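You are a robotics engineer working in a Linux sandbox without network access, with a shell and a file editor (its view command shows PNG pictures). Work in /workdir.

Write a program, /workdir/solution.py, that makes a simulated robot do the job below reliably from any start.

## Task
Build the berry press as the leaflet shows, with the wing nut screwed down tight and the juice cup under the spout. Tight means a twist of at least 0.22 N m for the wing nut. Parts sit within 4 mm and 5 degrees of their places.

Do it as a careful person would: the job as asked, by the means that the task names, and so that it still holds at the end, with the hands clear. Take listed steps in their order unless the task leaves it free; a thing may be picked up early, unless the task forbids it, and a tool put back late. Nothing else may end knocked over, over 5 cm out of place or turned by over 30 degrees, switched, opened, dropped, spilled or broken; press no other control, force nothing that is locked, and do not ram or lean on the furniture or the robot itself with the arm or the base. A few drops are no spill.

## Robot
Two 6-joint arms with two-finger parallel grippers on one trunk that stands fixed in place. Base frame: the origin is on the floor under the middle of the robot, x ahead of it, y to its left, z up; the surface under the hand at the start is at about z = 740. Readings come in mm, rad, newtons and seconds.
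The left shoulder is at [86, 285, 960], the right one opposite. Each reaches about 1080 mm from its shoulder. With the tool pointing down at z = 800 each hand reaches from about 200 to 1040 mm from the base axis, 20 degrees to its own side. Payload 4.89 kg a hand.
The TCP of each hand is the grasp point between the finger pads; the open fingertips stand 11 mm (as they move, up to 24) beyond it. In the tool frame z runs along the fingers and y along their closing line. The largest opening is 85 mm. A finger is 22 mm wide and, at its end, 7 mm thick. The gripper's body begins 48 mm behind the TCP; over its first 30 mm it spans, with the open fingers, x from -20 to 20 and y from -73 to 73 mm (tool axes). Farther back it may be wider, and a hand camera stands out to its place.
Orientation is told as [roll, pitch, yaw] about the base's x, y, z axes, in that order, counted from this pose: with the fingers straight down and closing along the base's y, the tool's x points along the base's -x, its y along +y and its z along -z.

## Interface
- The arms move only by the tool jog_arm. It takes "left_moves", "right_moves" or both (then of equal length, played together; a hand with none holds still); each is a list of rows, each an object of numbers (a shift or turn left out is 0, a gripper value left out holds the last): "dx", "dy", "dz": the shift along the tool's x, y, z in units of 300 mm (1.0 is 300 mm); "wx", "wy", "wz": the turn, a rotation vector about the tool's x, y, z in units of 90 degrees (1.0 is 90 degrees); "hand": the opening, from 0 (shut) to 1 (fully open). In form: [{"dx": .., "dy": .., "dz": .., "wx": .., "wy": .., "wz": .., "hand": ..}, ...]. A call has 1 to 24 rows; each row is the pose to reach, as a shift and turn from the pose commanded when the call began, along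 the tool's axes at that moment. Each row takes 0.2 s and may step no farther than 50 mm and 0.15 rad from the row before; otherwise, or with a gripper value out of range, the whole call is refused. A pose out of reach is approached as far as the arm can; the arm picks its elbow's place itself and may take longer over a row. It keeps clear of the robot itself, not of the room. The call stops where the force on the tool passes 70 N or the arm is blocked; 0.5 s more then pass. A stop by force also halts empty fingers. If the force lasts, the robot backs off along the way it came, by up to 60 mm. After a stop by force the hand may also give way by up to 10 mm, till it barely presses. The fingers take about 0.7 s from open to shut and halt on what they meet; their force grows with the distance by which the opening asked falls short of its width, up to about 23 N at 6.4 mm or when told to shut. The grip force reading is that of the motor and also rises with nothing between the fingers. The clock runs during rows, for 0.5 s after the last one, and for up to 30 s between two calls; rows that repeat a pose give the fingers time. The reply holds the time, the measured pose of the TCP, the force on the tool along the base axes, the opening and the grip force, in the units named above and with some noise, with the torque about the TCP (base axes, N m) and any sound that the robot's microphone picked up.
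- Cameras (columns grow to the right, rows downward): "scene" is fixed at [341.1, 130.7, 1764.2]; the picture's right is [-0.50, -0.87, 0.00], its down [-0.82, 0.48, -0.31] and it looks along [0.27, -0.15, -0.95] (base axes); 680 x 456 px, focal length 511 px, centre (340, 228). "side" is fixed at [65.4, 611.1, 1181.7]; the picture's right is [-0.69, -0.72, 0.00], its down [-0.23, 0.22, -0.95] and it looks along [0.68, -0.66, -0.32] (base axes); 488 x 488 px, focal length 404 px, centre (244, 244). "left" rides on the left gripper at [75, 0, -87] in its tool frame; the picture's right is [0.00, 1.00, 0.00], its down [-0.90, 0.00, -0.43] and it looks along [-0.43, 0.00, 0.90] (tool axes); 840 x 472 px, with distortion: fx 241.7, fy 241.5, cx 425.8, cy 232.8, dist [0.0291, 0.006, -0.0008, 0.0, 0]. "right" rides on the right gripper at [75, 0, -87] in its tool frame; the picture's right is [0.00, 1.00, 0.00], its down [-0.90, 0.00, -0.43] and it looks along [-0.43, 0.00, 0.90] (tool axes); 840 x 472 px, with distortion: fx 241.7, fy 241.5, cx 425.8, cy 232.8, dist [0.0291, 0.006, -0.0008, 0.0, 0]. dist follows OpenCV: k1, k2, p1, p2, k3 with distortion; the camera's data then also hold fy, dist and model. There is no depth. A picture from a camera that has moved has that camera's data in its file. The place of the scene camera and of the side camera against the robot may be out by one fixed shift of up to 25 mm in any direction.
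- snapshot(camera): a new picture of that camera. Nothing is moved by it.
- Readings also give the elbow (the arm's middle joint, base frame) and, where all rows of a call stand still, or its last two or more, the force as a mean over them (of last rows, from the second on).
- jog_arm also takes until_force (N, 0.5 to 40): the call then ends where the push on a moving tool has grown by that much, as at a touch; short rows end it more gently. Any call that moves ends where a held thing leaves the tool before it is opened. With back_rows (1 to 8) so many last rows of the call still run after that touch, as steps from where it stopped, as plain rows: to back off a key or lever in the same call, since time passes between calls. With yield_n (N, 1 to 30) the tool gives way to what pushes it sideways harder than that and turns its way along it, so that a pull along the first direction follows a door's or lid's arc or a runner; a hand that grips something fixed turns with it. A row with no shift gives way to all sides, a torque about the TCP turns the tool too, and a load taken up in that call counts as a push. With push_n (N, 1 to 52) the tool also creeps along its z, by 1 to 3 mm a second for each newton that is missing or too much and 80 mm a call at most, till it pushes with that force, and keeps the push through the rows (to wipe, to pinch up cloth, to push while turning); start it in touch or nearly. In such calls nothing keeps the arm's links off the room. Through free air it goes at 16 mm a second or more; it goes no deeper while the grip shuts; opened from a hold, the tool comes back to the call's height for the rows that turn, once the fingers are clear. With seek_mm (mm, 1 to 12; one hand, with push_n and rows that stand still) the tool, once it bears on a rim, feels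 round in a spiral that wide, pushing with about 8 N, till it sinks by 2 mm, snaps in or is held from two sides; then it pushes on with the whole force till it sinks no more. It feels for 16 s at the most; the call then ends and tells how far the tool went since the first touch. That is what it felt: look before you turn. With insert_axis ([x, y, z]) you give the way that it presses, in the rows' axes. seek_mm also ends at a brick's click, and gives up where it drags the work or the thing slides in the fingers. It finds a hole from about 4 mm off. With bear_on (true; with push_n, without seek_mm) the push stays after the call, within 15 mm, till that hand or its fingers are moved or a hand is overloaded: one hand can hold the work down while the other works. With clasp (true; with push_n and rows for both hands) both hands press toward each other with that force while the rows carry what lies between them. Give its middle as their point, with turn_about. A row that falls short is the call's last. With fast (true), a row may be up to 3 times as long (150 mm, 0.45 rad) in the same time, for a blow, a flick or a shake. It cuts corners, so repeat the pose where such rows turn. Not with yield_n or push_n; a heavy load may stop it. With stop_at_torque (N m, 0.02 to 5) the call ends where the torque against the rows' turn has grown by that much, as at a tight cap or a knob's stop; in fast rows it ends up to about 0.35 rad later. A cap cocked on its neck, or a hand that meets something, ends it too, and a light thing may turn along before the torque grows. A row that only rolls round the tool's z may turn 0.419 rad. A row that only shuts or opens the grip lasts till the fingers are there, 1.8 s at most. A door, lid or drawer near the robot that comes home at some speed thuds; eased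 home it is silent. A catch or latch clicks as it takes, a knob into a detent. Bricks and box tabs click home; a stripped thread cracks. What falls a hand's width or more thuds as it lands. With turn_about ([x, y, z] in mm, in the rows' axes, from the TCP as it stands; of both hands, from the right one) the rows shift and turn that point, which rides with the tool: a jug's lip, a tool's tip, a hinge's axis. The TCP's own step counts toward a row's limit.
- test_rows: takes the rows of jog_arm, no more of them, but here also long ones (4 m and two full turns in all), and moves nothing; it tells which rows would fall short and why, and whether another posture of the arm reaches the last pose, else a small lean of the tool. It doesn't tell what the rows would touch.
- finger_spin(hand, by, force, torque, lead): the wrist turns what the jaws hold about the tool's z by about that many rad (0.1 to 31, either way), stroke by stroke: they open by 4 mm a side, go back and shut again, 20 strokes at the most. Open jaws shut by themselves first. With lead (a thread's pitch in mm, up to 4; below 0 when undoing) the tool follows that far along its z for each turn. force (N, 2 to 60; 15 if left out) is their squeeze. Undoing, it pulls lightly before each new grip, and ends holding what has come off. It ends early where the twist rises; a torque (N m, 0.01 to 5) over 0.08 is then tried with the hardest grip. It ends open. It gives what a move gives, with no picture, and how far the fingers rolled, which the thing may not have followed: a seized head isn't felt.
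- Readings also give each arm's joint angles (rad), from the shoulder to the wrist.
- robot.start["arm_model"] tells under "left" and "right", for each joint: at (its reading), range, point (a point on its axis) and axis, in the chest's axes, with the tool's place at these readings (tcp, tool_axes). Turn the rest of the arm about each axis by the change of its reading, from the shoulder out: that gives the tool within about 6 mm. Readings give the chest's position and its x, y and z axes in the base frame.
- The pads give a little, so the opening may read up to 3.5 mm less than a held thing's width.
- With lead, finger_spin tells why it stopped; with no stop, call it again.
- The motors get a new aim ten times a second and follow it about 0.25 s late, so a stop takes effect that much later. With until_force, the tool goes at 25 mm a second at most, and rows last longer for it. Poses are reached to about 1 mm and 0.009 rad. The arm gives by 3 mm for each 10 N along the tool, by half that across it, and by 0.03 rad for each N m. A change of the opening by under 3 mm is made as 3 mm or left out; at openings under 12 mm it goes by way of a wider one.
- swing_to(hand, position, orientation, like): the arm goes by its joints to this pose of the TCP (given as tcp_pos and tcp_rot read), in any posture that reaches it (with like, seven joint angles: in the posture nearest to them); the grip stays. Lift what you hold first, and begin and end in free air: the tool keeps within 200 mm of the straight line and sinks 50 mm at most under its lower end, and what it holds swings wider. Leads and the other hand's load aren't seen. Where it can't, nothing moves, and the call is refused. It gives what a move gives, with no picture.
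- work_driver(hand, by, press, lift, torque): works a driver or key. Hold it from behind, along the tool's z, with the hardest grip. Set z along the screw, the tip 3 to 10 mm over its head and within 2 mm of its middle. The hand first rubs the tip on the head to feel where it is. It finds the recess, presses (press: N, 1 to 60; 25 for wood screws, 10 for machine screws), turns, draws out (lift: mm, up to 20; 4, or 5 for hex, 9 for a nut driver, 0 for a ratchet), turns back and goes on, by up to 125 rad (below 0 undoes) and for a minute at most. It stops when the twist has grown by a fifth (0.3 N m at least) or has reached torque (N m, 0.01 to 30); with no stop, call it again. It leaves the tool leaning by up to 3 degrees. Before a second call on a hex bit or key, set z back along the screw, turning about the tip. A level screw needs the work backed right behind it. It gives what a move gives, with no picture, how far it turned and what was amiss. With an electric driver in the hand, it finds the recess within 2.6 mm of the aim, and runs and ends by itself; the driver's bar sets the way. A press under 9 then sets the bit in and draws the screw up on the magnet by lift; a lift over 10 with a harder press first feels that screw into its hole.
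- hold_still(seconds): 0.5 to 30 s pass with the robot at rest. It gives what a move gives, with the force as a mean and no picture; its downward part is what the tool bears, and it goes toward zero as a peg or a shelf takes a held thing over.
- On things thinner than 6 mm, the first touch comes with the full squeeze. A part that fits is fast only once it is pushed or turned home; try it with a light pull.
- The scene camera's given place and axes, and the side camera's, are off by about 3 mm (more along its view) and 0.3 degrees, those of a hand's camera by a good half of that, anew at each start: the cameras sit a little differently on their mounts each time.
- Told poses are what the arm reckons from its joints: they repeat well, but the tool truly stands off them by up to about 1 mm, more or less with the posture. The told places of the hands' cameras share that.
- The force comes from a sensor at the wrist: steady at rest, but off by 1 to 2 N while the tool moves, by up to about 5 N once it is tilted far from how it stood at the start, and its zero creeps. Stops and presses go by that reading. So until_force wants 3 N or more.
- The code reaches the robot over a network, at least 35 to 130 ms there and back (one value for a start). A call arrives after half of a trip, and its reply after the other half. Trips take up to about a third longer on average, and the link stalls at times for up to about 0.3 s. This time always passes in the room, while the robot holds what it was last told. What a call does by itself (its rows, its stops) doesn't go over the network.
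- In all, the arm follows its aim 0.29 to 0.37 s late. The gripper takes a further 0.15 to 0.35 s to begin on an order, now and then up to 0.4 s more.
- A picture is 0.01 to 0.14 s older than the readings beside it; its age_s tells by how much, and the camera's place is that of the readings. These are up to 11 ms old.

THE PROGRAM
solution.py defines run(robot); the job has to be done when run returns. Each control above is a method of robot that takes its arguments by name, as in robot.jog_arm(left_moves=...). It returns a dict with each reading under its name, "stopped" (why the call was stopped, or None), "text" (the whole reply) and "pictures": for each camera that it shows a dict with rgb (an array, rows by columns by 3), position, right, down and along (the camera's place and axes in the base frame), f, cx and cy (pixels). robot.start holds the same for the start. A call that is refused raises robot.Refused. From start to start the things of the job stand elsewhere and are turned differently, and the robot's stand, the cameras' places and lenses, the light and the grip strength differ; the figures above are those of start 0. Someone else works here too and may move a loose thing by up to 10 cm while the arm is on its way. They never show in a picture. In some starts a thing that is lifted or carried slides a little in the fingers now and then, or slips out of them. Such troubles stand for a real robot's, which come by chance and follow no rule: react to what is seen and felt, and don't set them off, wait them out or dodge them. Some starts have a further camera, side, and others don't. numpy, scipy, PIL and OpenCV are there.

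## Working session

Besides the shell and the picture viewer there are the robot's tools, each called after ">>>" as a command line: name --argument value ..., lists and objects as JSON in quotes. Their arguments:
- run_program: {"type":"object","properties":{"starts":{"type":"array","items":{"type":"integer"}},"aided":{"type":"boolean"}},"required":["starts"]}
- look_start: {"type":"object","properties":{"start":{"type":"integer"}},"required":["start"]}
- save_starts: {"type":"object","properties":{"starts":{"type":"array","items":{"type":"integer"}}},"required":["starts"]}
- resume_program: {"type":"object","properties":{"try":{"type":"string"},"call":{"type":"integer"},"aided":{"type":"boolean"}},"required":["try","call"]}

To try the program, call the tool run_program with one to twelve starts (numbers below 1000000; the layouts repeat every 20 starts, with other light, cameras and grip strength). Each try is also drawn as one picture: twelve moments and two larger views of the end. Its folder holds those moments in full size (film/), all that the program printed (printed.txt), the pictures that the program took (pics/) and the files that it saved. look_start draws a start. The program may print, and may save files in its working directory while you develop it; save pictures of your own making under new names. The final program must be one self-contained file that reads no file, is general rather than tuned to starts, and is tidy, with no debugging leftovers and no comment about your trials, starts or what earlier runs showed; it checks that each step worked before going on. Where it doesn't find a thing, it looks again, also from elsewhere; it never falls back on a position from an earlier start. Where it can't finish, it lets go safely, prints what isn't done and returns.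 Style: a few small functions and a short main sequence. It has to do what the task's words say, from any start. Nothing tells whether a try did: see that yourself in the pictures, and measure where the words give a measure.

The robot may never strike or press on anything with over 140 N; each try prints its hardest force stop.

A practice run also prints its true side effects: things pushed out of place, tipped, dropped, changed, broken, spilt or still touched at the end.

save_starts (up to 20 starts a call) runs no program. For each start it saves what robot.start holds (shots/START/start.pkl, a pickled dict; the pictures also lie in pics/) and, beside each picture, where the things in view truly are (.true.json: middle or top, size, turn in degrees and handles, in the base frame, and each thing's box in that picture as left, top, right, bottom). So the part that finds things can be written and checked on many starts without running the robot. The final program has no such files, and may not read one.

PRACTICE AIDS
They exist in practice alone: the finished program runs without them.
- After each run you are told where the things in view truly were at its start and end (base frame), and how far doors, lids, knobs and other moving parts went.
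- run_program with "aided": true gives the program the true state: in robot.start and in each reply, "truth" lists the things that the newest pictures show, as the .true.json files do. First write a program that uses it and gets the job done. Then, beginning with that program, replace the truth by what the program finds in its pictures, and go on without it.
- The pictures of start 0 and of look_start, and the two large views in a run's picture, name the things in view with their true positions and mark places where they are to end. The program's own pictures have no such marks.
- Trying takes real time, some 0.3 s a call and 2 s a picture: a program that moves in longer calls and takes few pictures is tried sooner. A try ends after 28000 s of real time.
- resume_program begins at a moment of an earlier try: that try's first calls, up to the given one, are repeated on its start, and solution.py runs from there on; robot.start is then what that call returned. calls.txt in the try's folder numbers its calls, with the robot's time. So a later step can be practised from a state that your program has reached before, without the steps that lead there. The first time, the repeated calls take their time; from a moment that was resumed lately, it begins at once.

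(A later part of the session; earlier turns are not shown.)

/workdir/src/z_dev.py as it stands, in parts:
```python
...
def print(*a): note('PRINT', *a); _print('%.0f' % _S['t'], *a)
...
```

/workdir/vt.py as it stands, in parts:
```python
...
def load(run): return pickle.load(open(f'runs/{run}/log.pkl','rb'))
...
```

>>> run_program --starts '[1,3,6,7,9,10,11,13,14,15,17,19]' --aided true

```text
start 1: the program ran to its end; ended at 693 s after 351 calls; force stops 0; side effects: none; picture: runs/026_start1/film.png
truly, at the start (base frame, mm): press base middle [845.0, 226.0, 858.0], turned -100.0 degrees; stave middle [737.0, 558.0, 807.0], turned -90.0 degrees; stave middle [737.0, 513.0, 807.0], turned -90.0 degrees; stave middle [737.0, 468.0, 807.0], turned -90.0 degrees; stave middle [737.0, 423.0, 807.0], turned -90.0 degrees; stave middle [812.0, 558.0, 807.0], turned -90.0 degrees; stave middle [812.0, 513.0, 807.0], turned -90.0 degrees; stave middle [812.0, 468.0, 807.0], turned -90.0 degrees; stave middle [812.0, 423.0, 807.0], turned -90.0 degrees; stave middle [887.0, 558.0, 807.0], turned -90.0 degrees; stave middle [887.0, 513.0, 807.0], turned -90.0 degrees; stave middle [887.0, 468.0, 807.0], turned -90.0 degrees; stave middle [887.0, 423.0, 807.0], turned -90.0 degrees; hoop middle [884.0, -30.0, 761.0], turned -90.0 degrees; pressing board middle [747.0, -12.0, 769.0], turned -90.0 degrees; spacer block middle [920.0, -242.0, 754.0], turned 144.0 degrees
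truly, at the end (base frame, mm): press base middle [845.0, 226.0, 858.0], turned -100.0 degrees; stave middle [737.0, 557.0, 807.0], turned -90.0 degrees; stave middle [737.0, 512.0, 807.0], turned -90.0 degrees; stave middle [904.0, 282.0, 857.0], turned -160.0 degrees; stave middle [861.0, 318.0, 857.0], turned -100.0 degrees; stave middle [812.0, 557.0, 807.0], turned -90.0 degrees; stave middle [812.0, 512.0, 807.0], turned -90.0 degrees; stave middle [809.0, 299.0, 857.0], turned -40.0 degrees; stave middle [888.0, 306.0, 857.0], turned -129.0 degrees; stave middle [887.0, 558.0, 807.0], turned -90.0 degrees; stave middle [887.0, 513.0, 807.0], turned -90.0 degrees; stave middle [887.0, 468.0, 807.0], turned -90.0 degrees; stave middle [833.0, 316.0, 857.0], turned -70.0 degrees; hoop middle [884.0, -30.0, 761.0], turned -90.0 degrees; pressing board middle [851.0, 262.0, 841.0], turned -59.0 degrees; spacer block middle [920.0, -242.0, 754.0], turned 144.0 degrees
94 Trouble: the part slipped out of the fingers
174 Trouble: the part slipped out of the fingers
324 Trouble: the part slipped out of the fingers
446 Trouble: the part slipped out of the fingers
573 Trouble: the part slipped out of the fingers
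sim 692.7 real 1195

start 3: the program ran to its end; ended at 570 s after 289 calls; force stops 0; side effects: none; picture: runs/026_start3/film.png
truly, at the start (base frame, mm): press base middle [620.0, 89.0, 858.0], turned -90.0 degrees; stave middle [537.0, 408.0, 807.0], turned -90.0 degrees; stave middle [537.0, 362.0, 807.0], turned -90.0 degrees; stave middle [537.0, 317.0, 807.0], turned -90.0 degrees; stave middle [537.0, 272.0, 807.0], turned -90.0 degrees; stave middle [612.0, 408.0, 807.0], turned -90.0 degrees; stave middle [612.0, 362.0, 807.0], turned -90.0 degrees; stave middle [612.0, 317.0, 807.0], turned -90.0 degrees; stave middle [612.0, 272.0, 807.0], turned -90.0 degrees; stave middle [687.0, 408.0, 807.0], turned -90.0 degrees; stave middle [687.0, 362.0, 807.0], turned -90.0 degrees; stave middle [687.0, 317.0, 807.0], turned -90.0 degrees; stave middle [687.0, 272.0, 807.0], turned -90.0 degrees; hoop middle [697.0, -180.0, 761.0], turned -74.0 degrees; pressing board middle [547.0, -162.0, 769.0], turned -90.0 degrees; spacer block middle [742.0, -326.0, 766.0], turned -70.0 degrees
truly, at the end (base frame, mm): press base middle [620.0, 89.0, 858.0], turned -90.0 degrees; stave middle [537.0, 406.0, 807.0], turned -90.0 degrees; stave middle [537.0, 361.0, 807.0], turned -90.0 degrees; stave middle [630.0, 230.0, 745.0], turned 9.0 degrees; stave middle [620.0, 183.0, 857.0], turned -90.0 degrees; stave middle [612.0, 407.0, 807.0], turned -90.0 degrees; stave middle [612.0, 362.0, 807.0], turned -90.0 degrees; stave middle [668.0, 155.0, 857.0], turned -150.0 degrees; stave middle [648.0, 176.0, 857.0], turned -119.0 degrees; stave middle [687.0, 407.0, 807.0], turned -90.0 degrees; stave middle [687.0, 362.0, 807.0],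 turned -90.0 degrees; stave middle [687.0, 317.0, 807.0], turned -90.0 degrees; stave middle [591.0, 175.0, 857.0], turned -61.0 degrees; hoop middle [697.0, -180.0, 761.0], turned -74.0 degrees; pressing board middle [620.0, 126.0, 841.0], turned -76.0 degrees; spacer block middle [742.0, -326.0, 766.0], turned -70.0 degrees
118 Trouble: the part slipped out of the fingers
264 Trouble: the part slipped out of the fingers
392 Trouble: the part slipped out of the fingers
421 Trouble: no hand can get at the fallen stave
470 Trouble: no hand can get at the fallen stave
519 Trouble: no hand can get at the fallen stave
566 GAVE UP
sim 570.0 real 1068

start 6: the program ran to its end; ended at 638 s after 325 calls; force stops 0; side effects: none; picture: runs/026_start6/film.png
truly, at the start (base frame, mm): press base middle [649.0, 111.0, 858.0], turned -94.0 degrees; stave middle [537.0, 458.0, 807.0], turned -90.0 degrees; stave middle [537.0, 413.0, 807.0], turned -90.0 degrees; stave middle [537.0, 368.0, 807.0], turned -90.0 degrees; stave middle [537.0, 323.0, 807.0], turned -90.0 degrees; stave middle [612.0, 458.0, 807.0], turned -90.0 degrees; stave middle [612.0, 413.0, 807.0], turned -90.0 degrees; stave middle [612.0, 368.0, 807.0], turned -90.0 degrees; stave middle [612.0, 323.0, 807.0], turned -90.0 degrees; stave middle [687.0, 458.0, 807.0], turned -90.0 degrees; stave middle [687.0, 413.0, 807.0], turned -90.0 degrees; stave middle [687.0, 368.0, 807.0], turned -90.0 degrees; stave middle [687.0, 323.0, 807.0], turned -90.0 degrees; hoop middle [685.0, -138.0, 761.0], turned -90.0 degrees; pressing board middle [548.0, -120.0, 769.0], turned -90.0 degrees; spacer block middle [756.0, -247.0, 766.0], turned -100.0 degrees
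truly, at the end (base frame, mm): press base middle [649.0, 111.0, 858.0], turned -94.0 degrees; stave middle [531.0, 451.0, 807.0], turned -86.0 degrees; stave middle [534.0, 406.0, 807.0], turned -86.0 degrees; stave middle [701.0, 174.0, 857.0], turned -154.0 degrees; stave middle [655.0, 205.0, 857.0], turned -94.0 degrees; stave middle [606.0, 456.0, 807.0], turned -86.0 degrees; stave middle [609.0, 411.0, 807.0], turned -86.0 degrees; stave middle [605.0, 180.0, 857.0], turned -34.0 degrees; stave middle [682.0, 195.0, 857.0], turned -124.0 degrees; stave middle [681.0, 461.0, 807.0], turned -86.0 degrees; stave middle [684.0, 417.0, 807.0], turned -86.0 degrees; stave middle [687.0, 372.0, 807.0], turned -86.0 degrees; stave middle [626.0, 199.0, 857.0], turned 117.0 degrees; hoop middle [685.0, -138.0, 761.0], turned -90.0 degrees; pressing board middle [651.0, 149.0, 841.0], turned -75.0 degrees; spacer block middle [756.0, -247.0, 766.0], turned -100.0 degrees
118 Trouble: the part slipped out of the fingers
267 Trouble: the part slipped out of the fingers
395 Trouble: the part slipped out of the fingers
517 Trouble: the part slipped out of the fingers
sim 637.5 real 1140

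start 7: the program ran to its end; ended at 505 s after 255 calls; force stops 0; side effects: none; picture: runs/026_start7/film.png
truly, at the start (base frame, mm): press base middle [771.0, 73.0, 858.0], turned -94.0 degrees; stave middle [698.0, 406.0, 807.0], turned -90.0 degrees; stave middle [698.0, 361.0, 807.0], turned -90.0 degrees; stave middle [698.0, 316.0, 807.0], turned -90.0 degrees; stave middle [697.0, 271.0, 807.0], turned -90.0 degrees; stave middle [773.0, 406.0, 807.0], turned -90.0 degrees; stave middle [773.0, 361.0, 807.0], turned -90.0 degrees; stave middle [773.0, 316.0, 807.0], turned -90.0 degrees; stave middle [772.0, 271.0, 807.0], turned -90.0 degrees; stave middle [848.0, 406.0, 807.0], turned -90.0 degrees; stave middle [848.0, 361.0, 807.0], turned -90.0 degrees; stave middle [848.0, 316.0, 807.0], turned -90.0 degrees; stave middle [847.0, 271.0, 807.0], turned -90.0 degrees; hoop middle [963.0, -234.0, 757.0], turned -177.0 degrees; pressing board middle [697.0, -162.0, 769.0], turned -90.0 degrees; spacer block middle [715.0, -285.0, 766.0], turned 37.0 degrees
truly, at the end (base frame, mm): press base middle [771.0, 73.0, 858.0], turned -94.0 degrees; stave middle [697.0, 406.0, 807.0], turned -90.0 degrees; stave middle [697.0, 361.0, 807.0], turned -90.0 degrees; stave middle [697.0, 319.0, 807.0], turned -90.0 degrees; stave middle [777.0, 166.0, 857.0], turned -93.0 degrees; stave middle [772.0, 406.0, 807.0], turned -90.0 degrees; stave middle [772.0, 361.0, 807.0], turned -90.0 degrees; stave middle [772.0, 316.0, 807.0], turned -90.0 degrees; stave middle [805.0, 157.0, 857.0], turned -124.0 degrees; stave middle [847.0, 405.0, 807.0], turned -90.0 degrees; stave middle [847.0, 360.0, 807.0], turned -90.0 degrees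; stave middle [847.0, 315.0, 807.0], turned -90.0 degrees; stave middle [736.0, 178.0, 857.0], turned -68.0 degrees; hoop middle [963.0, -234.0, 757.0], turned -177.0 degrees; pressing board middle [774.0, 109.0, 841.0], turned -69.0 degrees; spacer block middle [715.0, -285.0, 766.0], turned 37.0 degrees
120 Trouble: the part slipped out of the fingers
194 Trouble: the jaws closed to 26.3 mm instead of 10 mm
245 Trouble: the fallen stave is no longer where it was seen
406 Trouble: the part slipped out of the fingers
500 Trouble: the part slipped out of the fingers
500 GAVE UP
sim 505.2 real 991

start 9: the program ran to its end; ended at 608 s after 322 calls; force stops 0; side effects: none; picture: runs/026_start9/film.png
truly, at the start (base frame, mm): press base middle [784.0, 122.0, 858.0], turned -97.0 degrees; stave middle [737.0, 458.0, 807.0], turned -90.0 degrees; stave middle [737.0, 413.0, 807.0], turned -90.0 degrees; stave middle [737.0, 368.0, 807.0], turned -90.0 degrees; stave middle [737.0, 323.0, 807.0], turned -90.0 degrees; stave middle [812.0, 458.0, 807.0], turned -90.0 degrees; stave middle [812.0, 413.0, 807.0], turned -90.0 degrees; stave middle [812.0, 368.0, 807.0], turned -90.0 degrees; stave middle [812.0, 323.0, 807.0], turned -90.0 degrees; stave middle [887.0, 458.0, 807.0], turned -90.0 degrees; stave middle [887.0, 413.0, 807.0], turned -90.0 degrees; stave middle [887.0, 368.0, 807.0], turned -90.0 degrees; stave middle [887.0, 323.0, 807.0], turned -90.0 degrees; hoop middle [884.0, -130.0, 761.0], turned -90.0 degrees; pressing board middle [747.0, -112.0, 769.0], turned -90.0 degrees; spacer block middle [907.0, -324.0, 754.0], turned 152.0 degrees
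truly, at the end (base frame, mm): press base middle [784.0, 122.0, 858.0], turned -97.0 degrees; stave middle [737.0, 457.0, 807.0], turned -90.0 degrees; stave middle [737.0, 412.0, 807.0], turned -90.0 degrees; stave middle [840.0, 181.0, 857.0], turned -155.0 degrees; stave middle [795.0, 214.0, 857.0], turned 83.0 degrees; stave middle [812.0, 457.0, 807.0], turned -90.0 degrees; stave middle [812.0, 412.0, 807.0], turned -90.0 degrees; stave middle [744.0, 193.0, 857.0], turned -38.0 degrees; stave middle [821.0, 204.0, 857.0], turned -127.0 degrees; stave middle [887.0, 457.0, 807.0], turned -90.0 degrees; stave middle [887.0, 412.0, 807.0], turned -90.0 degrees; stave middle [887.0, 367.0, 807.0], turned -90.0 degrees; stave middle [767.0, 210.0, 857.0], turned -67.0 degrees; hoop middle [884.0, -130.0, 761.0], turned -90.0 degrees; pressing board middle [788.0, 159.0, 841.0], turned -80.0 degrees; spacer block middle [907.0, -324.0, 754.0], turned 152.0 degrees
117 Trouble: the part slipped out of the fingers
256 Trouble: the part slipped out of the fingers
377 Trouble: the part slipped out of the fingers
497 Trouble: the part slipped out of the fingers
sim 607.7 real 1178

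start 10: the program ran to its end; ended at 343 s after 172 calls; force stops 0; side effects: none; picture: runs/026_start10/film.png
truly, at the start (base frame, mm): press base middle [606.0, 114.0, 858.0], turned -81.0 degrees; stave middle [547.0, 464.0, 807.0], turned -92.0 degrees; stave middle [546.0, 419.0, 807.0], turned -92.0 degrees; stave middle [544.0, 374.0, 807.0], turned -92.0 degrees; stave middle [543.0, 329.0, 807.0], turned -92.0 degrees; stave middle [622.0, 462.0, 807.0], turned -92.0 degrees; stave middle [621.0, 417.0, 807.0], turned -92.0 degrees; stave middle [619.0, 372.0, 807.0], turned -92.0 degrees; stave middle [618.0, 327.0, 807.0], turned -92.0 degrees; stave middle [697.0, 459.0, 807.0], turned -92.0 degrees; stave middle [696.0, 414.0, 807.0], turned -92.0 degrees; stave middle [694.0, 369.0, 807.0], turned -92.0 degrees; stave middle [693.0, 324.0, 807.0], turned -92.0 degrees; hoop middle [711.0, -123.0, 761.0], turned -173.0 degrees; pressing board middle [547.0, -112.0, 769.0], turned -90.0 degrees; spacer block middle [754.0, -248.0, 766.0], turned 141.0 degrees
truly, at the end (base frame, mm): press base middle [606.0, 114.0, 858.0], turned -81.0 degrees; stave middle [547.0, 464.0, 807.0], turned -92.0 degrees; stave middle [546.0, 419.0, 807.0], turned -92.0 degrees; stave middle [544.0, 374.0, 807.0], turned -92.0 degrees; stave middle [513.0, 264.0, 745.0], turned -147.0 degrees; stave middle [622.0, 462.0, 807.0], turned -92.0 degrees; stave middle [621.0, 417.0, 807.0], turned -92.0 degrees; stave middle [619.0, 372.0, 807.0], turned -92.0 degrees; stave middle [590.0, 206.0, 857.0], turned -79.0 degrees; stave middle [697.0, 459.0, 807.0], turned -92.0 degrees; stave middle [696.0, 414.0, 807.0], turned -92.0 degrees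; stave middle [694.0, 369.0, 807.0], turned -92.0 degrees; stave middle [693.0, 324.0, 807.0], turned -92.0 degrees; hoop middle [711.0, -123.0, 761.0], turned -173.0 degrees; pressing board middle [599.0, 151.0, 841.0], turned -73.0 degrees; spacer block middle [754.0, -248.0, 766.0], turned 141.0 degrees
118 Trouble: the part slipped out of the fingers
178 Trouble: the fallen stave is no longer where it was seen
244 Trouble: the fallen stave is no longer where it was seen
311 Trouble: the fallen stave is no longer where it was seen
340 GAVE UP
sim 342.5 real 659

start 11: the program ran to its end; ended at 615 s after 320 calls; force stops 0; side effects: none; picture: runs/026_start11/film.png
truly, at the start (base frame, mm): press base middle [674.0, 182.0, 858.0], turned -86.0 degrees; stave middle [637.0, 508.0, 807.0], turned -90.0 degrees; stave middle [637.0, 463.0, 807.0], turned -90.0 degrees; stave middle [637.0, 418.0, 807.0], turned -90.0 degrees; stave middle [637.0, 373.0, 807.0], turned -90.0 degrees; stave middle [712.0, 508.0, 807.0], turned -90.0 degrees; stave middle [712.0, 463.0, 807.0], turned -90.0 degrees; stave middle [712.0, 418.0, 807.0], turned -90.0 degrees; stave middle [712.0, 373.0, 807.0], turned -90.0 degrees; stave middle [787.0, 508.0, 807.0], turned -90.0 degrees; stave middle [787.0, 463.0, 807.0], turned -90.0 degrees; stave middle [787.0, 418.0, 807.0], turned -90.0 degrees; stave middle [787.0, 373.0, 807.0], turned -90.0 degrees; hoop middle [784.0, -80.0, 761.0], turned -90.0 degrees; pressing board middle [647.0, -62.0, 769.0], turned -90.0 degrees; spacer block middle [564.0, -159.0, 766.0], turned -87.0 degrees
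truly, at the end (base frame, mm): press base middle [674.0, 182.0, 858.0], turned -86.0 degrees; stave middle [637.0, 507.0, 807.0], turned -90.0 degrees; stave middle [637.0, 462.0, 807.0], turned -90.0 degrees; stave middle [718.0, 250.0, 857.0], turned 34.0 degrees; stave middle [668.0, 275.0, 857.0], turned -86.0 degrees; stave middle [712.0, 507.0, 807.0], turned -90.0 degrees; stave middle [712.0, 462.0, 807.0], turned -90.0 degrees; stave middle [621.0, 243.0, 857.0], turned -26.0 degrees; stave middle [696.0, 269.0, 857.0], turned -116.0 degrees; stave middle [787.0, 507.0, 807.0], turned -90.0 degrees; stave middle [787.0, 462.0, 807.0], turned -90.0 degrees; stave middle [787.0, 417.0, 807.0], turned -90.0 degrees; stave middle [640.0, 266.0, 857.0], turned -55.0 degrees; hoop middle [784.0, -80.0, 761.0], turned -90.0 degrees; pressing board middle [670.0, 219.0, 841.0], turned -74.0 degrees; spacer block middle [564.0, -159.0, 766.0], turned -87.0 degrees
118 Trouble: the part slipped out of the fingers
256 Trouble: the part slipped out of the fingers
379 Trouble: the part slipped out of the fingers
503 Trouble: the part slipped out of the fingers
sim 615.0 real 1185

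start 13: the program ran to its end; ended at 598 s after 320 calls; force stops 0; side effects: none; picture: runs/026_start13/film.png
truly, at the start (base frame, mm): press base middle [741.0, 32.0, 858.0], turned -82.0 degrees; stave middle [687.0, 358.0, 807.0], turned -90.0 degrees; stave middle [687.0, 312.0, 807.0], turned -90.0 degrees; stave middle [687.0, 268.0, 807.0], turned -90.0 degrees; stave middle [687.0, 223.0, 807.0], turned -90.0 degrees; stave middle [762.0, 358.0, 807.0], turned -90.0 degrees; stave middle [762.0, 312.0, 807.0], turned -90.0 degrees; stave middle [762.0, 268.0, 807.0], turned -90.0 degrees; stave middle [762.0, 223.0, 807.0], turned -90.0 degrees; stave middle [837.0, 358.0, 807.0], turned -90.0 degrees; stave middle [837.0, 312.0, 807.0], turned -90.0 degrees; stave middle [837.0, 268.0, 807.0], turned -90.0 degrees; stave middle [837.0, 223.0, 807.0], turned -90.0 degrees; hoop middle [834.0, -230.0, 761.0], turned -90.0 degrees; pressing board middle [697.0, -212.0, 769.0], turned -90.0 degrees; spacer block middle [903.0, -386.0, 766.0], turned 57.0 degrees
truly, at the end (base frame, mm): press base middle [741.0, 32.0, 858.0], turned -82.0 degrees; stave middle [687.0, 359.0, 807.0], turned -90.0 degrees; stave middle [687.0, 314.0, 807.0], turned -90.0 degrees; stave middle [780.0, 103.0, 857.0], turned 38.0 degrees; stave middle [728.0, 124.0, 857.0], turned -83.0 degrees; stave middle [762.0, 358.0, 807.0], turned -90.0 degrees; stave middle [762.0, 313.0, 807.0], turned -90.0 degrees; stave middle [684.0, 90.0, 857.0], turned -22.0 degrees; stave middle [757.0, 121.0, 857.0], turned -112.0 degrees; stave middle [837.0, 358.0, 807.0], turned -90.0 degrees; stave middle [837.0, 313.0, 807.0], turned -90.0 degrees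; stave middle [837.0, 268.0, 807.0], turned -90.0 degrees; stave middle [701.0, 113.0, 857.0], turned -53.0 degrees; hoop middle [834.0, -230.0, 761.0], turned -90.0 degrees; pressing board middle [736.0, 69.0, 841.0], turned -70.0 degrees; spacer block middle [903.0, -386.0, 766.0], turned 57.0 degrees
110 Trouble: the part slipped out of the fingers
249 Trouble: the part slipped out of the fingers
375 Trouble: the part slipped out of the fingers
490 Trouble: the part slipped out of the fingers
sim 598.2 real 1086

start 14: the program ran to its end; ended at 260 s after 144 calls; force stops 0; side effects: bp staves on the floor; bp stave1 on the floor; bp stave2 on the floor; bp stave3 on the floor; bp stave4 on the floor; bp stave5 on the floor; picture: runs/026_start14/film.png
truly, at the start (base frame, mm): press base middle [639.0, 53.0, 858.0], turned -89.0 degrees; stave middle [587.0, 408.0, 807.0], turned -90.0 degrees; stave middle [587.0, 362.0, 807.0], turned -90.0 degrees; stave middle [587.0, 317.0, 807.0], turned -90.0 degrees; stave middle [587.0, 272.0, 807.0], turned -90.0 degrees; stave middle [662.0, 408.0, 807.0], turned -90.0 degrees; stave middle [662.0, 362.0, 807.0], turned -90.0 degrees; stave middle [662.0, 317.0, 807.0], turned -90.0 degrees; stave middle [662.0, 272.0, 807.0], turned -90.0 degrees; stave middle [737.0, 408.0, 807.0], turned -90.0 degrees; stave middle [737.0, 362.0, 807.0], turned -90.0 degrees; stave middle [737.0, 317.0, 807.0], turned -90.0 degrees; stave middle [737.0, 272.0, 807.0], turned -90.0 degrees; hoop middle [758.0, -172.0, 761.0], turned 85.0 degrees; pressing board middle [597.0, -162.0, 769.0], turned -90.0 degrees; spacer block middle [806.0, -330.0, 766.0], turned -179.0 degrees
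truly, at the end (base frame, mm): press base middle [639.0, 53.0, 858.0], turned -89.0 degrees; stave middle [278.0, 484.0, 5.0], turned -170.0 degrees; stave middle [-393.0, 816.0, 8.0], turned 90.0 degrees; stave middle [223.0, -136.0, 14.0], turned -161.0 degrees; stave middle [306.0, -89.0, 5.0], turned 67.0 degrees; stave middle [158.0, 263.0, 5.0], turned -154.0 degrees; stave middle [181.0, 52.0, 57.0], turned -176.0 degrees; stave middle [213.0, -85.0, 5.0], turned 43.0 degrees; stave middle [190.0, -74.0, 51.0], turned 121.0 degrees; stave middle [260.0, -143.0, 5.0], turned -49.0 degrees; stave middle [217.0, -171.0, 40.0], turned -40.0 degrees; stave middle [-251.0, -592.0, 5.0], turned 35.0 degrees; stave middle [188.0, -129.0, 61.0], turned 179.0 degrees; hoop middle [758.0, -172.0, 761.0], turned 85.0 degrees; pressing board middle [639.0, 90.0, 841.0], turned -78.0 degrees; spacer block middle [806.0, -330.0, 766.0], turned -179.0 degrees
77 Trouble: the part slipped out of the fingers
151 Trouble: the part slipped out of the fingers
223 Trouble: the part slipped out of the fingers
234 Trouble: the rack is not in sight
245 Trouble: the rack is not in sight
256 Trouble: the rack is not in sight
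256 GAVE UP
sim 259.5 real 544

start 15: the program ran to its end; ended at 425 s after 233 calls; force stops 0; side effects: none; picture: runs/026_start15/film.png
truly, at the start (base frame, mm): press base middle [827.0, 145.0, 858.0], turned -92.0 degrees; stave middle [737.0, 458.0, 807.0], turned -90.0 degrees; stave middle [737.0, 413.0, 807.0], turned -90.0 degrees; stave middle [737.0, 368.0, 807.0], turned -90.0 degrees; stave middle [737.0, 323.0, 807.0], turned -90.0 degrees; stave middle [812.0, 458.0, 807.0], turned -90.0 degrees; stave middle [812.0, 413.0, 807.0], turned -90.0 degrees; stave middle [812.0, 368.0, 807.0], turned -90.0 degrees; stave middle [812.0, 323.0, 807.0], turned -90.0 degrees; stave middle [887.0, 458.0, 807.0], turned -90.0 degrees; stave middle [887.0, 413.0, 807.0], turned -90.0 degrees; stave middle [887.0, 368.0, 807.0], turned -90.0 degrees; stave middle [887.0, 323.0, 807.0], turned -90.0 degrees; hoop middle [889.0, -141.0, 761.0], turned -90.0 degrees; pressing board middle [747.0, -112.0, 769.0], turned -90.0 degrees; spacer block middle [695.0, -312.0, 760.0], turned 131.0 degrees
truly, at the end (base frame, mm): press base middle [827.0, 145.0, 858.0], turned -92.0 degrees; stave middle [737.0, 457.0, 807.0], turned -90.0 degrees; stave middle [737.0, 412.0, 807.0], turned -90.0 degrees; stave middle [801.0, 231.0, 857.0], turned -62.0 degrees; stave middle [829.0, 238.0, 857.0], turned -92.0 degrees; stave middle [812.0, 457.0, 807.0], turned -90.0 degrees; stave middle [812.0, 412.0, 807.0], turned -90.0 degrees; stave middle [812.0, 367.0, 807.0], turned -90.0 degrees; stave middle [857.0, 230.0, 857.0], turned -122.0 degrees; stave middle [887.0, 458.0, 807.0], turned -90.0 degrees; stave middle [887.0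, 413.0, 807.0], turned -90.0 degrees; stave middle [887.0, 368.0, 807.0], turned -90.0 degrees; stave middle [942.0, 223.0, 745.0], turned 93.0 degrees; hoop middle [889.0, -141.0, 761.0], turned -89.0 degrees; pressing board middle [827.0, 183.0, 841.0], turned -62.0 degrees; spacer block middle [695.0, -312.0, 760.0], turned 131.0 degrees
124 Trouble: the part slipped out of the fingers
258 Trouble: the part slipped out of the fingers
286 Trouble: no hand can get at the fallen stave
332 Trouble: no hand can get at the fallen stave
378 Trouble: no hand can get at the fallen stave
422 GAVE UP
sim 425.2 real 878

start 17: the program ran to its end; ended at 720 s after 369 calls; force stops 0; side effects: none; picture: runs/026_start17/film.png
truly, at the start (base frame, mm): press base middle [793.0, 135.0, 858.0], turned -89.0 degrees; stave middle [687.0, 458.0, 807.0], turned -90.0 degrees; stave middle [687.0, 413.0, 807.0], turned -90.0 degrees; stave middle [687.0, 368.0, 807.0], turned -90.0 degrees; stave middle [687.0, 323.0, 807.0], turned -90.0 degrees; stave middle [762.0, 458.0, 807.0], turned -90.0 degrees; stave middle [762.0, 413.0, 807.0], turned -90.0 degrees; stave middle [762.0, 368.0, 807.0], turned -90.0 degrees; stave middle [762.0, 323.0, 807.0], turned -90.0 degrees; stave middle [837.0, 458.0, 807.0], turned -90.0 degrees; stave middle [837.0, 413.0, 807.0], turned -90.0 degrees; stave middle [837.0, 368.0, 807.0], turned -90.0 degrees; stave middle [837.0, 323.0, 807.0], turned -90.0 degrees; hoop middle [862.0, -130.0, 761.0], turned 87.0 degrees; pressing board middle [706.0, -114.0, 769.0], turned -91.0 degrees; spacer block middle [907.0, -287.0, 766.0], turned 147.0 degrees
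truly, at the end (base frame, mm): press base middle [793.0, 135.0, 858.0], turned -89.0 degrees; stave middle [688.0, 458.0, 807.0], turned -90.0 degrees; stave middle [688.0, 413.0, 807.0], turned -90.0 degrees; stave middle [841.0, 202.0, 857.0], turned 31.0 degrees; stave middle [791.0, 229.0, 857.0], turned 91.0 degrees; stave middle [763.0, 458.0, 807.0], turned -90.0 degrees; stave middle [763.0, 413.0, 807.0], turned -90.0 degrees; stave middle [744.0, 200.0, 857.0], turned -29.0 degrees; stave middle [820.0, 222.0, 857.0], turned -119.0 degrees; stave middle [838.0, 458.0, 807.0], turned -90.0 degrees; stave middle [838.0, 413.0, 807.0], turned -90.0 degrees; stave middle [838.0, 368.0, 807.0], turned -90.0 degrees; stave middle [764.0, 221.0, 857.0], turned 121.0 degrees; hoop middle [862.0, -130.0, 761.0], turned 87.0 degrees; pressing board middle [792.0, 172.0, 841.0], turned -83.0 degrees; spacer block middle [907.0, -287.0, 766.0], turned 147.0 degrees
122 Trouble: the part slipped out of the fingers
355 Trouble: the part slipped out of the fingers
480 Trouble: the part slipped out of the fingers
607 Trouble: the part slipped out of the fingers
sim 720.2 real 1296

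start 19: the program ran to its end; ended at 441 s after 235 calls; force stops 0; side effects: none; picture: runs/026_start19/film.png
truly, at the start (base frame, mm): press base middle [812.0, 158.0, 858.0], turned -92.0 degrees; stave middle [766.0, 508.0, 807.0], turned -90.0 degrees; stave middle [766.0, 463.0, 807.0], turned -90.0 degrees; stave middle [766.0, 418.0, 807.0], turned -90.0 degrees; stave middle [766.0, 373.0, 807.0], turned -90.0 degrees; stave middle [841.0, 509.0, 807.0], turned -90.0 degrees; stave middle [841.0, 464.0, 807.0], turned -90.0 degrees; stave middle [841.0, 419.0, 807.0], turned -90.0 degrees; stave middle [841.0, 374.0, 807.0], turned -90.0 degrees; stave middle [916.0, 509.0, 807.0], turned -90.0 degrees; stave middle [916.0, 464.0, 807.0], turned -90.0 degrees; stave middle [916.0, 419.0, 807.0], turned -90.0 degrees; stave middle [916.0, 374.0, 807.0], turned -90.0 degrees; hoop middle [884.0, -80.0, 761.0], turned -90.0 degrees; pressing board middle [747.0, -62.0, 769.0], turned -90.0 degrees; spacer block middle [761.0, -283.0, 754.0], turned -96.0 degrees
truly, at the end (base frame, mm): press base middle [812.0, 158.0, 858.0], turned -92.0 degrees; stave middle [766.0, 508.0, 807.0], turned -90.0 degrees; stave middle [766.0, 463.0, 807.0], turned -90.0 degrees; stave middle [787.0, 245.0, 857.0], turned -63.0 degrees; stave middle [816.0, 252.0, 857.0], turned 87.0 degrees; stave middle [841.0, 508.0, 807.0], turned -90.0 degrees; stave middle [841.0, 463.0, 807.0], turned -90.0 degrees; stave middle [841.0, 418.0, 807.0], turned -90.0 degrees; stave middle [843.0, 243.0, 857.0], turned -122.0 degrees; stave middle [916.0, 509.0, 807.0], turned -90.0 degrees; stave middle [916.0, 464.0, 807.0], turned -90.0 degrees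; stave middle [916.0, 419.0, 807.0], turned -90.0 degrees; stave middle [925.0, 326.0, 745.0], turned 85.0 degrees; hoop middle [884.0, -80.0, 761.0], turned -90.0 degrees; pressing board middle [813.0, 196.0, 841.0], turned -91.0 degrees; spacer block middle [761.0, -283.0, 754.0], turned -96.0 degrees
117 Trouble: the part slipped out of the fingers
265 Trouble: the part slipped out of the fingers
292 Trouble: no hand can get at the fallen stave
369 Trouble: the fingers met something beside the fallen stave
396 Trouble: no hand can get at the fallen stave
438 GAVE UP
sim 441.3 real 850
```

```bash
cd /workdir; cat > ev.sh <<'E'
#!/bin/bash
# ev.sh RUN starts... : recovery events
r=$1; shift
for s in "$@"; do echo == $s; grep -E "DELIB|STRAY|LYING|PLAN|out |left as|!|PRINT" runs/${r}_start$s/notes.txt | grep -v "force on the tool" | grep -v "slipped out" | sed -E 's/\(v[0-9 v]+\)//; s/ +/ /g; s/\.[0-9]+ / /g' | cut -c1-170; done
E
chmod +x ev.sh; tail -n 42 runs/026_start14/notes.txt | cut -c1-220 | head -32
```

```text
  65  108.6   again (v65) [598.2 -166.4 752.0 y-0.000 t0.000,0.000] 0.93 TRUE [597.0, -165.0, 769.0] t0
  66  111.1   take [598.0 -165.7 792.1 y0.523 t-0.002,-0.001] w 44.1 load [-0.2 -0.2 -40.1 y-0.523 t0.002,0.000]
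  71  121.6   fit v71 shape 0.82 OK [637.6 89.6 1005.5 y0.205 t0.000,0.024]
  71  121.6   fit v71 press_ 0.94 OK [638.0 90.1 740.0 y-1.560 t0.000,0.000]
  71  121.6   load [-0.8 0.0 -39.8 y-0.523 t0.014,0.014] [636.7 90.6 1005.5 y0.205 t0.000,0.024] TRUE [637.0, 91.0, 1023.0] t0
  74  129.3   fed [638.3 90.0 892.9 y0.203 t-0.002,-0.001]
  75  130.7   release [637.9 90.6 932.7 y0.726 t0.000,-0.016]
  77  132.7   fit v77 press_ 0.89 OK [638.1 89.9 740.0 y-1.560 t0.000,0.000]
  77  132.7   fit v77 <lambd 0.70 OK [637.7 88.9 826.9 y0.203 t0.030,-0.011]
  77  132.7 ======== True
  77  132.7 > achieve    6
  80  140.0   fit v80 <lambd 0.73 OK [661.1 340.4 752.0 y-0.004 t0.000,0.000]
  82  143.0   fit v82 <lambd 0.59 OK [659.7 340.3 752.0 y-0.002 t0.000,0.000]
  82  143.0   fit v82 stave_ 0.60 OK [585.2 272.4 752.0 y-0.010 t0.000,0.000]
  85  147.7   take [585.3 272.7 870.5 y-0.012 t0.001,0.005] w 10.1 load [0.5 -0.5 -118.5 y0.002 t-0.001,-0.005]
  87  151.0   DELIBERATE DROP [584.6, 229.5, 937.6]
  87  151.0   PRINT Trouble: the part slipped out of the fingers
  90  155.0   fit v90 <lambd 0.74 OK [660.9 340.7 752.0 y-0.003 t0.000,0.000]
 110  179.5   STRAY <586.8 272.7 806.7 az0.95 el88.5 roll-150> 0.39 (v92 v94 v96 v98 v100 v102 v104 v106 v108 v110) TRUE [587.0, 273.0, 807.0] t0 y-90.0
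 110  179.5   PLAN left w 10 c0 [587.7 274.0 868.4 y-0.097 t-0.021,0.015] -> <548.1 -30.1 795.0 az0.00 el90.0 roll0> [548.1 -30.1 856.7 y-0.524 t0.000,0.000]
 116  214.3   take [586.8 273.8 867.9 y-0.094 t-0.027,0.010] w 10.5 load [0.5 -0.3 -116.5 y-0.003 t-0.005,-0.002]
 116  214.3   out [0.24, 0.97, 29.98]
 119  222.7   ! left [551.9, 0.5, 1109.9] F [1.1, 0.7, -0.7] w 0.0 heard: thud, thud, thud, thud / stopped in row 12 (left hand): the held thing left the tool; the comma
 119  222.7   PRINT Trouble: the part slipped out of the fingers
 120  225.7   ! left [667.6, 319.8, 1060.3] F [0.8, 0.8, 0.0] w 85.0 heard: thud, thud, thud, thud
 121  225.7   fit v121 <lambd 0.00 NO 
 123  228.3   fit v123 <lambd 0.16 NO [551.7 269.4 752.0 y-0.005 t0.000,0.000]
 125  231.3   fit v125 <lambd 0.00 NO 
 127  234.1   fit v127 <lambd 0.19 NO [646.2 94.7 752.0 y1.359 t0.000,0.000]
 127  234.1   PRINT Trouble: the rack is not in sight
 129  236.5   fit v129 <lambd 0.00 NO 
 131  239.1   fit v131 <lambd 0.17 NO [551.4 250.5 752.0 y-0.003 t0.000,0.000]
```

View /workdir/runs/026_start14/film.png

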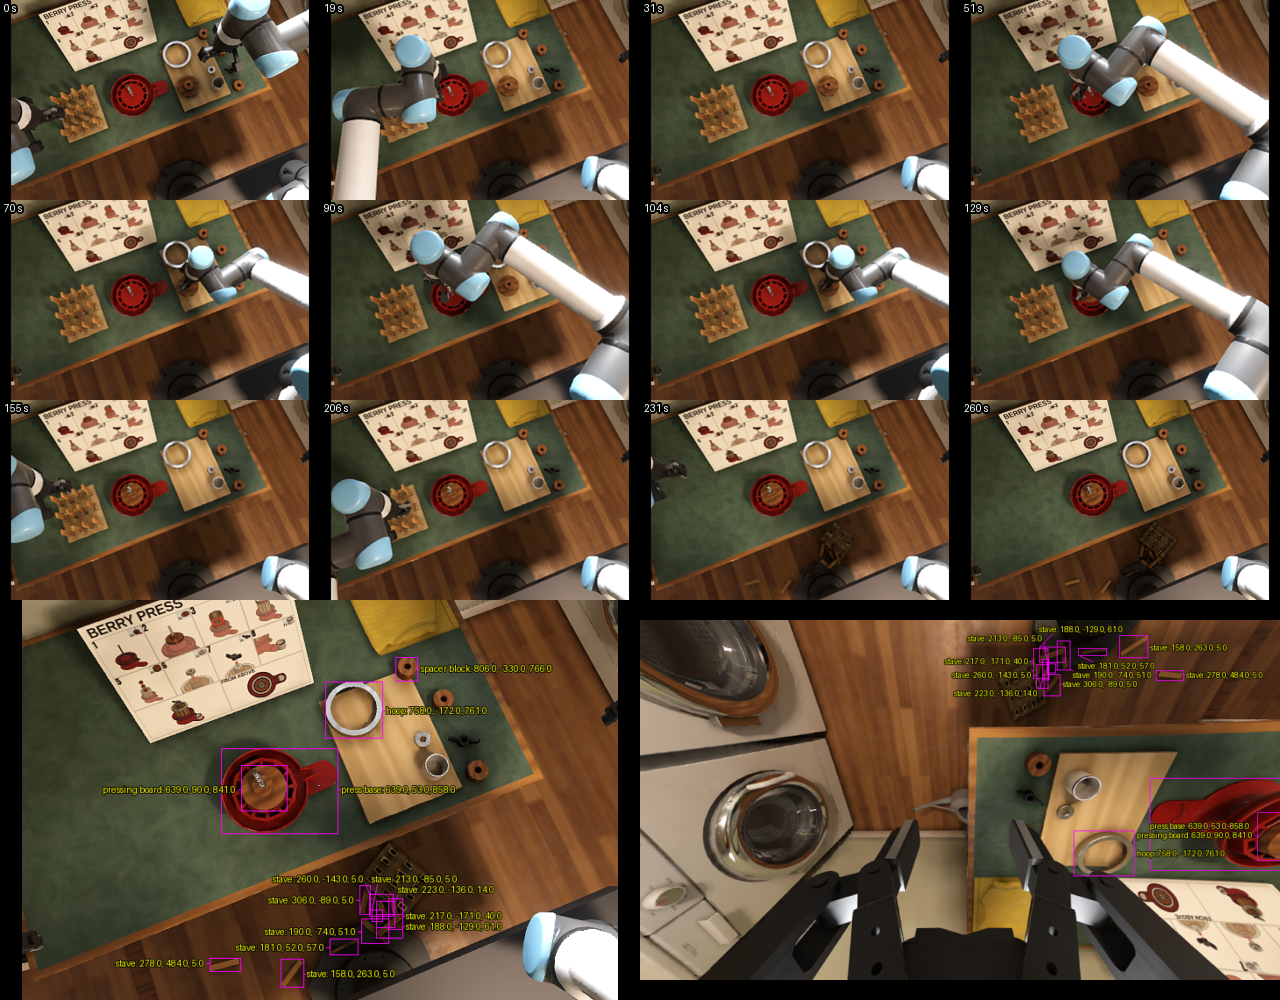

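```bash
cd /workdir; python3 - <<'E'
import pickle
T=pickle.load(open('runs/026_start14/trace.pkl','rb'))
for i in list(range(83,87))+list(range(113,120)):
    t=T[i]; print(i+1,t['left_tcp_pos'],t['left_wrist_force'],t['left_ft_torque'],t['left_grip_width'],t['stopped'])
E
./ev.sh 026 3 6 7 10 15 17 19
```

```text
84 [585.2, 272.8, 870.6] [1.0, 0.7, 0.0] [-0.09, 0.14, 0.02] 28.3 None
85 [585.3, 272.7, 870.5] [0.5, 0.6, 0.0] [-0.09, 0.07, 0.02] 10.1 None
86 [585.0, 272.6, 910.4] [0.3, 0.3, -0.5] [-0.03, 0.04, 0.02] 10.1 None
87 [584.6, 229.5, 937.6] [0.4, 0.5, -0.6] [-0.08, 0.05, 0.0] 22.0 None
114 [587.4, 275.8, 918.5] [0.7, 0.5, 0.2] [-0.06, 0.11, 0.01] 24.1 None
115 [586.8, 273.8, 867.8] [0.9, 0.3, 0.3] [-0.03, 0.15, 0.0] 24.1 None
116 [586.8, 273.8, 867.9] [0.8, 0.8, 0.1] [-0.02, 0.15, 0.17] 10.5 None
117 [587.4, 274.7, 896.2] [0.1, 1.5, -4.9] [-0.1, 0.26, 0.17] 10.1 None
118 [585.7, 275.6, 1113.0] [1.1, 0.5, -6.6] [-0.31, 0.19, -0.01] 11.5 None
119 [551.9, 0.5, 1109.9] [1.1, 0.7, -0.7] [-0.09, 0.16, -0.01] 0.0 stopped in row 12 (left hand): the held thing left the tool; the commanded pose is now the measured one
120 [667.6, 319.8, 1060.3] [0.8, 0.8, 0.0] [-0.08, 0.11, -0.01] 85.0 None
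== 3
 68 117 DELIBERATE DROP [570.5, 214.2, 961.0]
 91 146 STRAY <548 266 820 az-0 el74 roll-75> 0 TRUE [550.0, 268.0, 820.0] t16 y-91.0
 91 146 PLAN left w 10 c0 [562 262 875 y-0 t0.070,0.160] -> <530 5 795 az0 el90 roll0> [529 6 851 y-0 t-0.052,-0.091]
 97 180 out [7.79, -2.07, 28.9]
 105 199 left as <530 5 739 az-2 el89 roll0>
 144 264 DELIBERATE DROP [594.2, 199.7, 960.6]
 167 292 STRAY <641 193 858 az-1 el81 roll8> 0 TRUE [643.0, 195.0, 857.0] t8 y-103.0
 167 292 PLAN left w 22 c14 [643 207 879 y-1 t-0.583,0.068] -> <528 5 795 az0 el90 roll0> [513 14 813 y-0 t-0.367,-0.635]
 174 325 out [-1.28, -4.18, 29.68]
 182 344 left as <528 5 741 az1 el89 roll88>
 207 392 DELIBERATE DROP [685.9, 163.7, 960.2]
 230 421 STRAY <629 228 743 az0 el0 roll-180> 0 TRUE [630.0, 230.0, 745.0] t90 y9.0
 230 421 PRINT Trouble: no hand can get at the fallen stave
 252 470 STRAY <629 228 744 az-3 el0 roll-0> 0 TRUE [630.0, 230.0, 745.0] t90 y9.0
 252 470 PRINT Trouble: no hand can get at the fallen stave
 274 519 STRAY <629 228 744 az0 el0 roll0> 0 TRUE [630.0, 230.0, 745.0] t90 y9.0
 274 519 PRINT Trouble: no hand can get at the fallen stave
 288 566 PRINT GAVE UP
== 6
 67 118 DELIBERATE DROP [633.4, 224.5, 959.5]
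 90 147 STRAY <568 254 795 az-0 el89 roll-47> 0 TRUE [568.0, 254.0, 795.0] t0 y-91.0
 90 147 PLAN left w 10 c0 [569 254 839 y0 t0.005,0.006] -> <560 28 795 az0 el90 roll0> [560 28 839 y-0 t0.000,0.000]
 96 182 out [0.16, -0.15, 30.0]
 103 200 left as <560 29 740 az-0 el89 roll-88>
 143 267 DELIBERATE DROP [618.0, 218.6, 960.5]
 166 295 STRAY <663 283 805 az-1 el25 roll-180> 0 TRUE [663.0, 284.0, 804.0] t115 y85.0
 166 295 PLAN left w 22 c2 [663 283 816 y-1 t0.069,-0.031] -> <562 28 795 az0 el90 roll0> [553 33 800 y-0 t-0.524,-0.907]
 172 326 out [0.0, 0.0, 4.0]
 179 345 left as <561 28 740 az-0 el89 roll168>
 205 394 ! left [640.9, 225.3, 959.5] F [-0.4, 0.5, 0.0] w 21 heard: thud
 205 394 DELIBERATE DROP [640.9, 225.3, 959.5]
 228 423 STRAY <591 241 795 az0 el89 roll-96> 0 TRUE [591.0, 241.0, 795.0] t0 y-87.0
 228 423 PLAN left w 10 c0 [590 241 857 y0 t0.008,-0.101] -> <562 28 795 az0 el90 roll0> [560 29 856 y-0 t-0.052,-0.091]
 234 457 out [-0.13, -0.11, 30.0]
 242 477 left as <561 28 740 az-0 el89 roll-115>
 267 516 DELIBERATE DROP [614.3, 291.9, 910.1]
 290 545 STRAY <612 367 807 az1 el88 roll-147> 0 TRUE [612.0, 368.0, 807.0] t0 y-90.0
 290 545 PLAN left w 10 c0 [613 369 868 y0 t-0.022,0.010] -> <561 29 795 az0 el90 roll0> [561 29 856 y-0 t0.000,0.000]
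 296 579 out [0.24, 0.69, 29.99]
 306 602 left as <561 28 739 az0 el89 roll-159>
== 7
 68 120 DELIBERATE DROP [726.1, 209.3, 960.2]
 91 149 STRAY <703 294 821 az1 el62 roll-151> 0 TRUE [705.0, 294.0, 821.0] t27 y-90.0
 91 149 PLAN left w 10 c6 [718 322 878 y0 t-0.464,0.380] -> <682 -9 795 az0 el90 roll0> [686 -11 860 y-0 t0.105,0.181]
 102 194 PRINT Trouble: the jaws closed to 26 mm instead of 10 mm
 124 220 STRAY <703 291 821 az1 el65 roll-154> 0 TRUE [705.0, 290.0, 821.0] t24 y-89.0
 124 220 PLAN left w 22 c10 [715 311 884 y-1 t-0.089,0.184] -> <682 -9 795 az0 el90 roll0> [688 -13 862 y-0 t0.157,0.272]
 127 245 PRINT Trouble: the fallen stave is no longer where it was seen
 149 273 STRAY <703 291 822 az1 el65 roll-163> 0 TRUE [705.0, 290.0, 821.0] t24 y-89.0
 149 273 PLAN right w 22 c2 [704 283 836 y1 t0.539,0.064] -> <682 -9 795 az0 el90 roll0> [670 -16 804 y0 t0.471,-0.816]
 157 311 out [4.65, 11.59, 27.28]
 166 332 left as <682 -9 746 az-2 el89 roll19>
 207 406 ! left [847.8, 271.7, 946.2] F [0.5, 0.2, -0.5] w 0 stopped in row 5 (left hand): the held thing left the tool; the comman
 230 434 STRAY <845 271 808 az2 el89 roll144> 0 TRUE [847.0, 271.0, 807.0] t0 y-91.0
 230 434 PLAN left w 10 c0 [845 272 870 y0 t-0.013,-0.010] -> <683 -9 795 az0 el90 roll0> [683 -9 856 y-0 t0.000,0.000]
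 236 464 out [-0.22, 0.26, 30.0]
 244 483 left as <682 -9 744 az-0 el89 roll-92>
 253 500 DELIBERATE DROP [739.2, 180.3, 959.3]
 253 500 PRINT GAVE UP
== 10
 70 117 DELIBERATE DROP [587.5, 227.3, 959.1]
 93 144 STRAY <583 227 856 az0 el89 roll-130> 0 TRUE [583.0, 227.0, 857.0] t0 y-84.0
 93 144 PLAN right w 22 c0 [584 227 917 y1 t-0.005,0.005] -> <508 30 795 az0 el90 roll0> [508 30 856 y1 t0.000,0.000]
 97 178 PRINT Trouble: the fallen stave is no longer where it was seen
 121 210 STRAY <583 227 857 az1 el89 roll-144> 0 TRUE [583.0, 227.0, 857.0] t0 y-84.0
 121 210 PLAN right w 22 c0 [584 227 918 y1 t-0.005,0.003] -> <508 30 795 az0 el90 roll0> [508 30 856 y1 t0.000,0.000]
 125 243 PRINT Trouble: the fallen stave is no longer where it was seen
 150 277 STRAY <583 227 857 az1 el89 roll-156> 0 TRUE [583.0, 227.0, 857.0] t0 y-84.0
 150 277 PLAN right w 22 c0 [583 227 919 y1 t-0.001,0.000] -> <508 30 795 az0 el90 roll0> [508 30 856 y1 t0.000,0.000]
 154 311 PRINT Trouble: the fallen stave is no longer where it was seen
 167 334 ! left [591.7, 206.2, 960.5] F [-0.2, -0.4, 0.2] w 10 heard: thud
 171 339 PRINT GAVE UP
== 15
 72 124 DELIBERATE DROP [830.5, 259.6, 960.1]
 95 151 STRAY <825 259 857 az-0 el89 roll-44> 0 TRUE [826.0, 259.0, 857.0] t0 y-92.0
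 95 151 PLAN left w 10 c0 [822 259 906 y-0 t0.001,-0.207] -> <737 62 795 az0 el90 roll0> [734 63 844 y-0 t-0.105,-0.181]
 101 181 out [-0.03, -0.09, 30.0]
 111 201 left as <737 62 744 az-1 el89 roll-43>
 149 258 DELIBERATE DROP [840.1, 257.2, 960.0]
 172 285 STRAY <942 224 745 az2 el2 roll0> 0 TRUE [942.0, 223.0, 745.0] t90 y93.0
 172 285 PRINT Trouble: no hand can get at the fallen stave
 194 332 STRAY <942 223 748 az2 el6 roll-0> 0 TRUE [942.0, 223.0, 745.0] t90 y93.0
 194 332 PRINT Trouble: no hand can get at the fallen stave
 216 377 STRAY <942 223 745 az2 el1 roll-180> 0 TRUE [942.0, 223.0, 745.0] t90 y93.0
 216 377 PRINT Trouble: no hand can get at the fallen stave
 232 421 PRINT GAVE UP
== 17
 70 121 DELIBERATE DROP [783.5, 249.5, 959.1]
 93 149 STRAY <722 335 763 az1 el0 roll90> 0 TRUE [721.0, 333.0, 763.0] t90 y-10.0
 93 149 PLAN left w 10 c3 [713 289 779 y1 t0.109,-0.021] -> <656 72 751 az-1 el0 roll90> [656 26 767 y1 t0.105,0.000]
 100 185 out [0.0, 0.0, 4.0]
 109 206 left as <656 127 750 az-1 el-0 roll90>
 132 236 STRAY <655 72 749 az1 el0 roll90> 0 TRUE [656.0, 70.0, 751.0] t90 y0.0
 132 236 PLAN left w 10 c7 [654 60 765 y-1 t0.638,-0.015] -> <701 52 795 az0 el90 roll0> [687 61 807 y-0 t-0.471,-0.816]
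 142 273 out [0.0, 0.0, 4.0]
 150 293 left as <701 52 737 az-1 el89 roll-47>
 189 355 DELIBERATE DROP [779.8, 250.6, 960.0]
 212 382 STRAY <749 267 747 az-0 el1 roll0> 0 TRUE [749.0, 265.0, 748.0] t92 y-80.0
 212 382 PLAN left w 22 c12 [735 271 765 y-0 t-0.196,-0.622] -> <703 55 795 az0 el90 roll0> [703 36 808 y-1 t0.942,-0.000]
 221 416 out [-75.0, 0.0, 30.0]
 228 438 left as <703 54 741 az-0 el89 roll108>
 252 480 DELIBERATE DROP [830.4, 242.8, 960.3]
 275 508 STRAY <796 253 857 az-0 el88 roll-89> 0 TRUE [796.0, 252.0, 857.0] t0 y-111.0
 275 508 PLAN left w 22 c10 [799 260 925 y1 t-0.290,0.122] -> <703 54 795 az0 el90 roll0> [709 51 862 y-0 t0.157,0.272]
 282 542 out [0.48, -0.21, 30.0]
 289 561 left as <703 55 740 az-2 el89 roll-47>
 314 607 DELIBERATE DROP [724.7, 212.5, 959.2]
 337 635 STRAY <731 225 856 az0 el89 roll-44> 0 TRUE [731.0, 224.0, 857.0] t0 y-37.0
 337 635 PLAN left w 22 c0 [732 225 901 y-0 t-0.001,0.007] -> <703 54 795 az0 el90 roll0> [703 54 839 y-0 t0.000,0.000]
 343 668 out [0.1, -0.13, 30.0]
 351 685 left as <703 54 740 az-0 el89 roll-169>
== 19
 69 117 DELIBERATE DROP [810.3, 272.9, 959.8]
 92 144 STRAY <711 315 750 az0 el0 roll90> 0 TRUE [711.0, 315.0, 751.0] t90 y-89.0
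 92 144 PLAN left w 10 c7 [699 314 767 y0 t0.006,-0.629] -> <722 76 795 az0 el90 roll0> [722 59 807 y-1 t0.942,-0.000]
 99 180 out [0.0, 0.0, 4.0]
 107 200 left as <722 76 740 az-1 el89 roll-115>
 145 264 DELIBERATE DROP [778.1, 263.8, 959.5]
 146 266 ! left [777.7, 263.8, 1029.6] F [0.4, 0.3, -0.5] w 22 heard: thud
 168 292 STRAY <926 326 745 az3 el1 roll-180> 0 TRUE [925.0, 326.0, 745.0] t90 y85.0
 168 292 PRINT Trouble: no hand can get at the fallen stave
 190 338 STRAY <926 325 748 az3 el5 roll-180> 0 TRUE [925.0, 326.0, 745.0] t90 y85.0
 190 338 PLAN left w 22 c15 [876 329 777 y-0 t-0.017,-0.213] -> <679 95 745 az-1 el0 roll0> [679 42 769 y1 t0.314,0.000]
 196 368 PRINT Trouble: the fingers met something beside the fallen stave
 219 396 STRAY <926 325 746 az3 el3 roll178> 0 TRUE [925.0, 326.0, 745.0] t90 y85.0
 219 396 PRINT Trouble: no hand can get at the fallen stave
 234 437 PRINT GAVE UP
```

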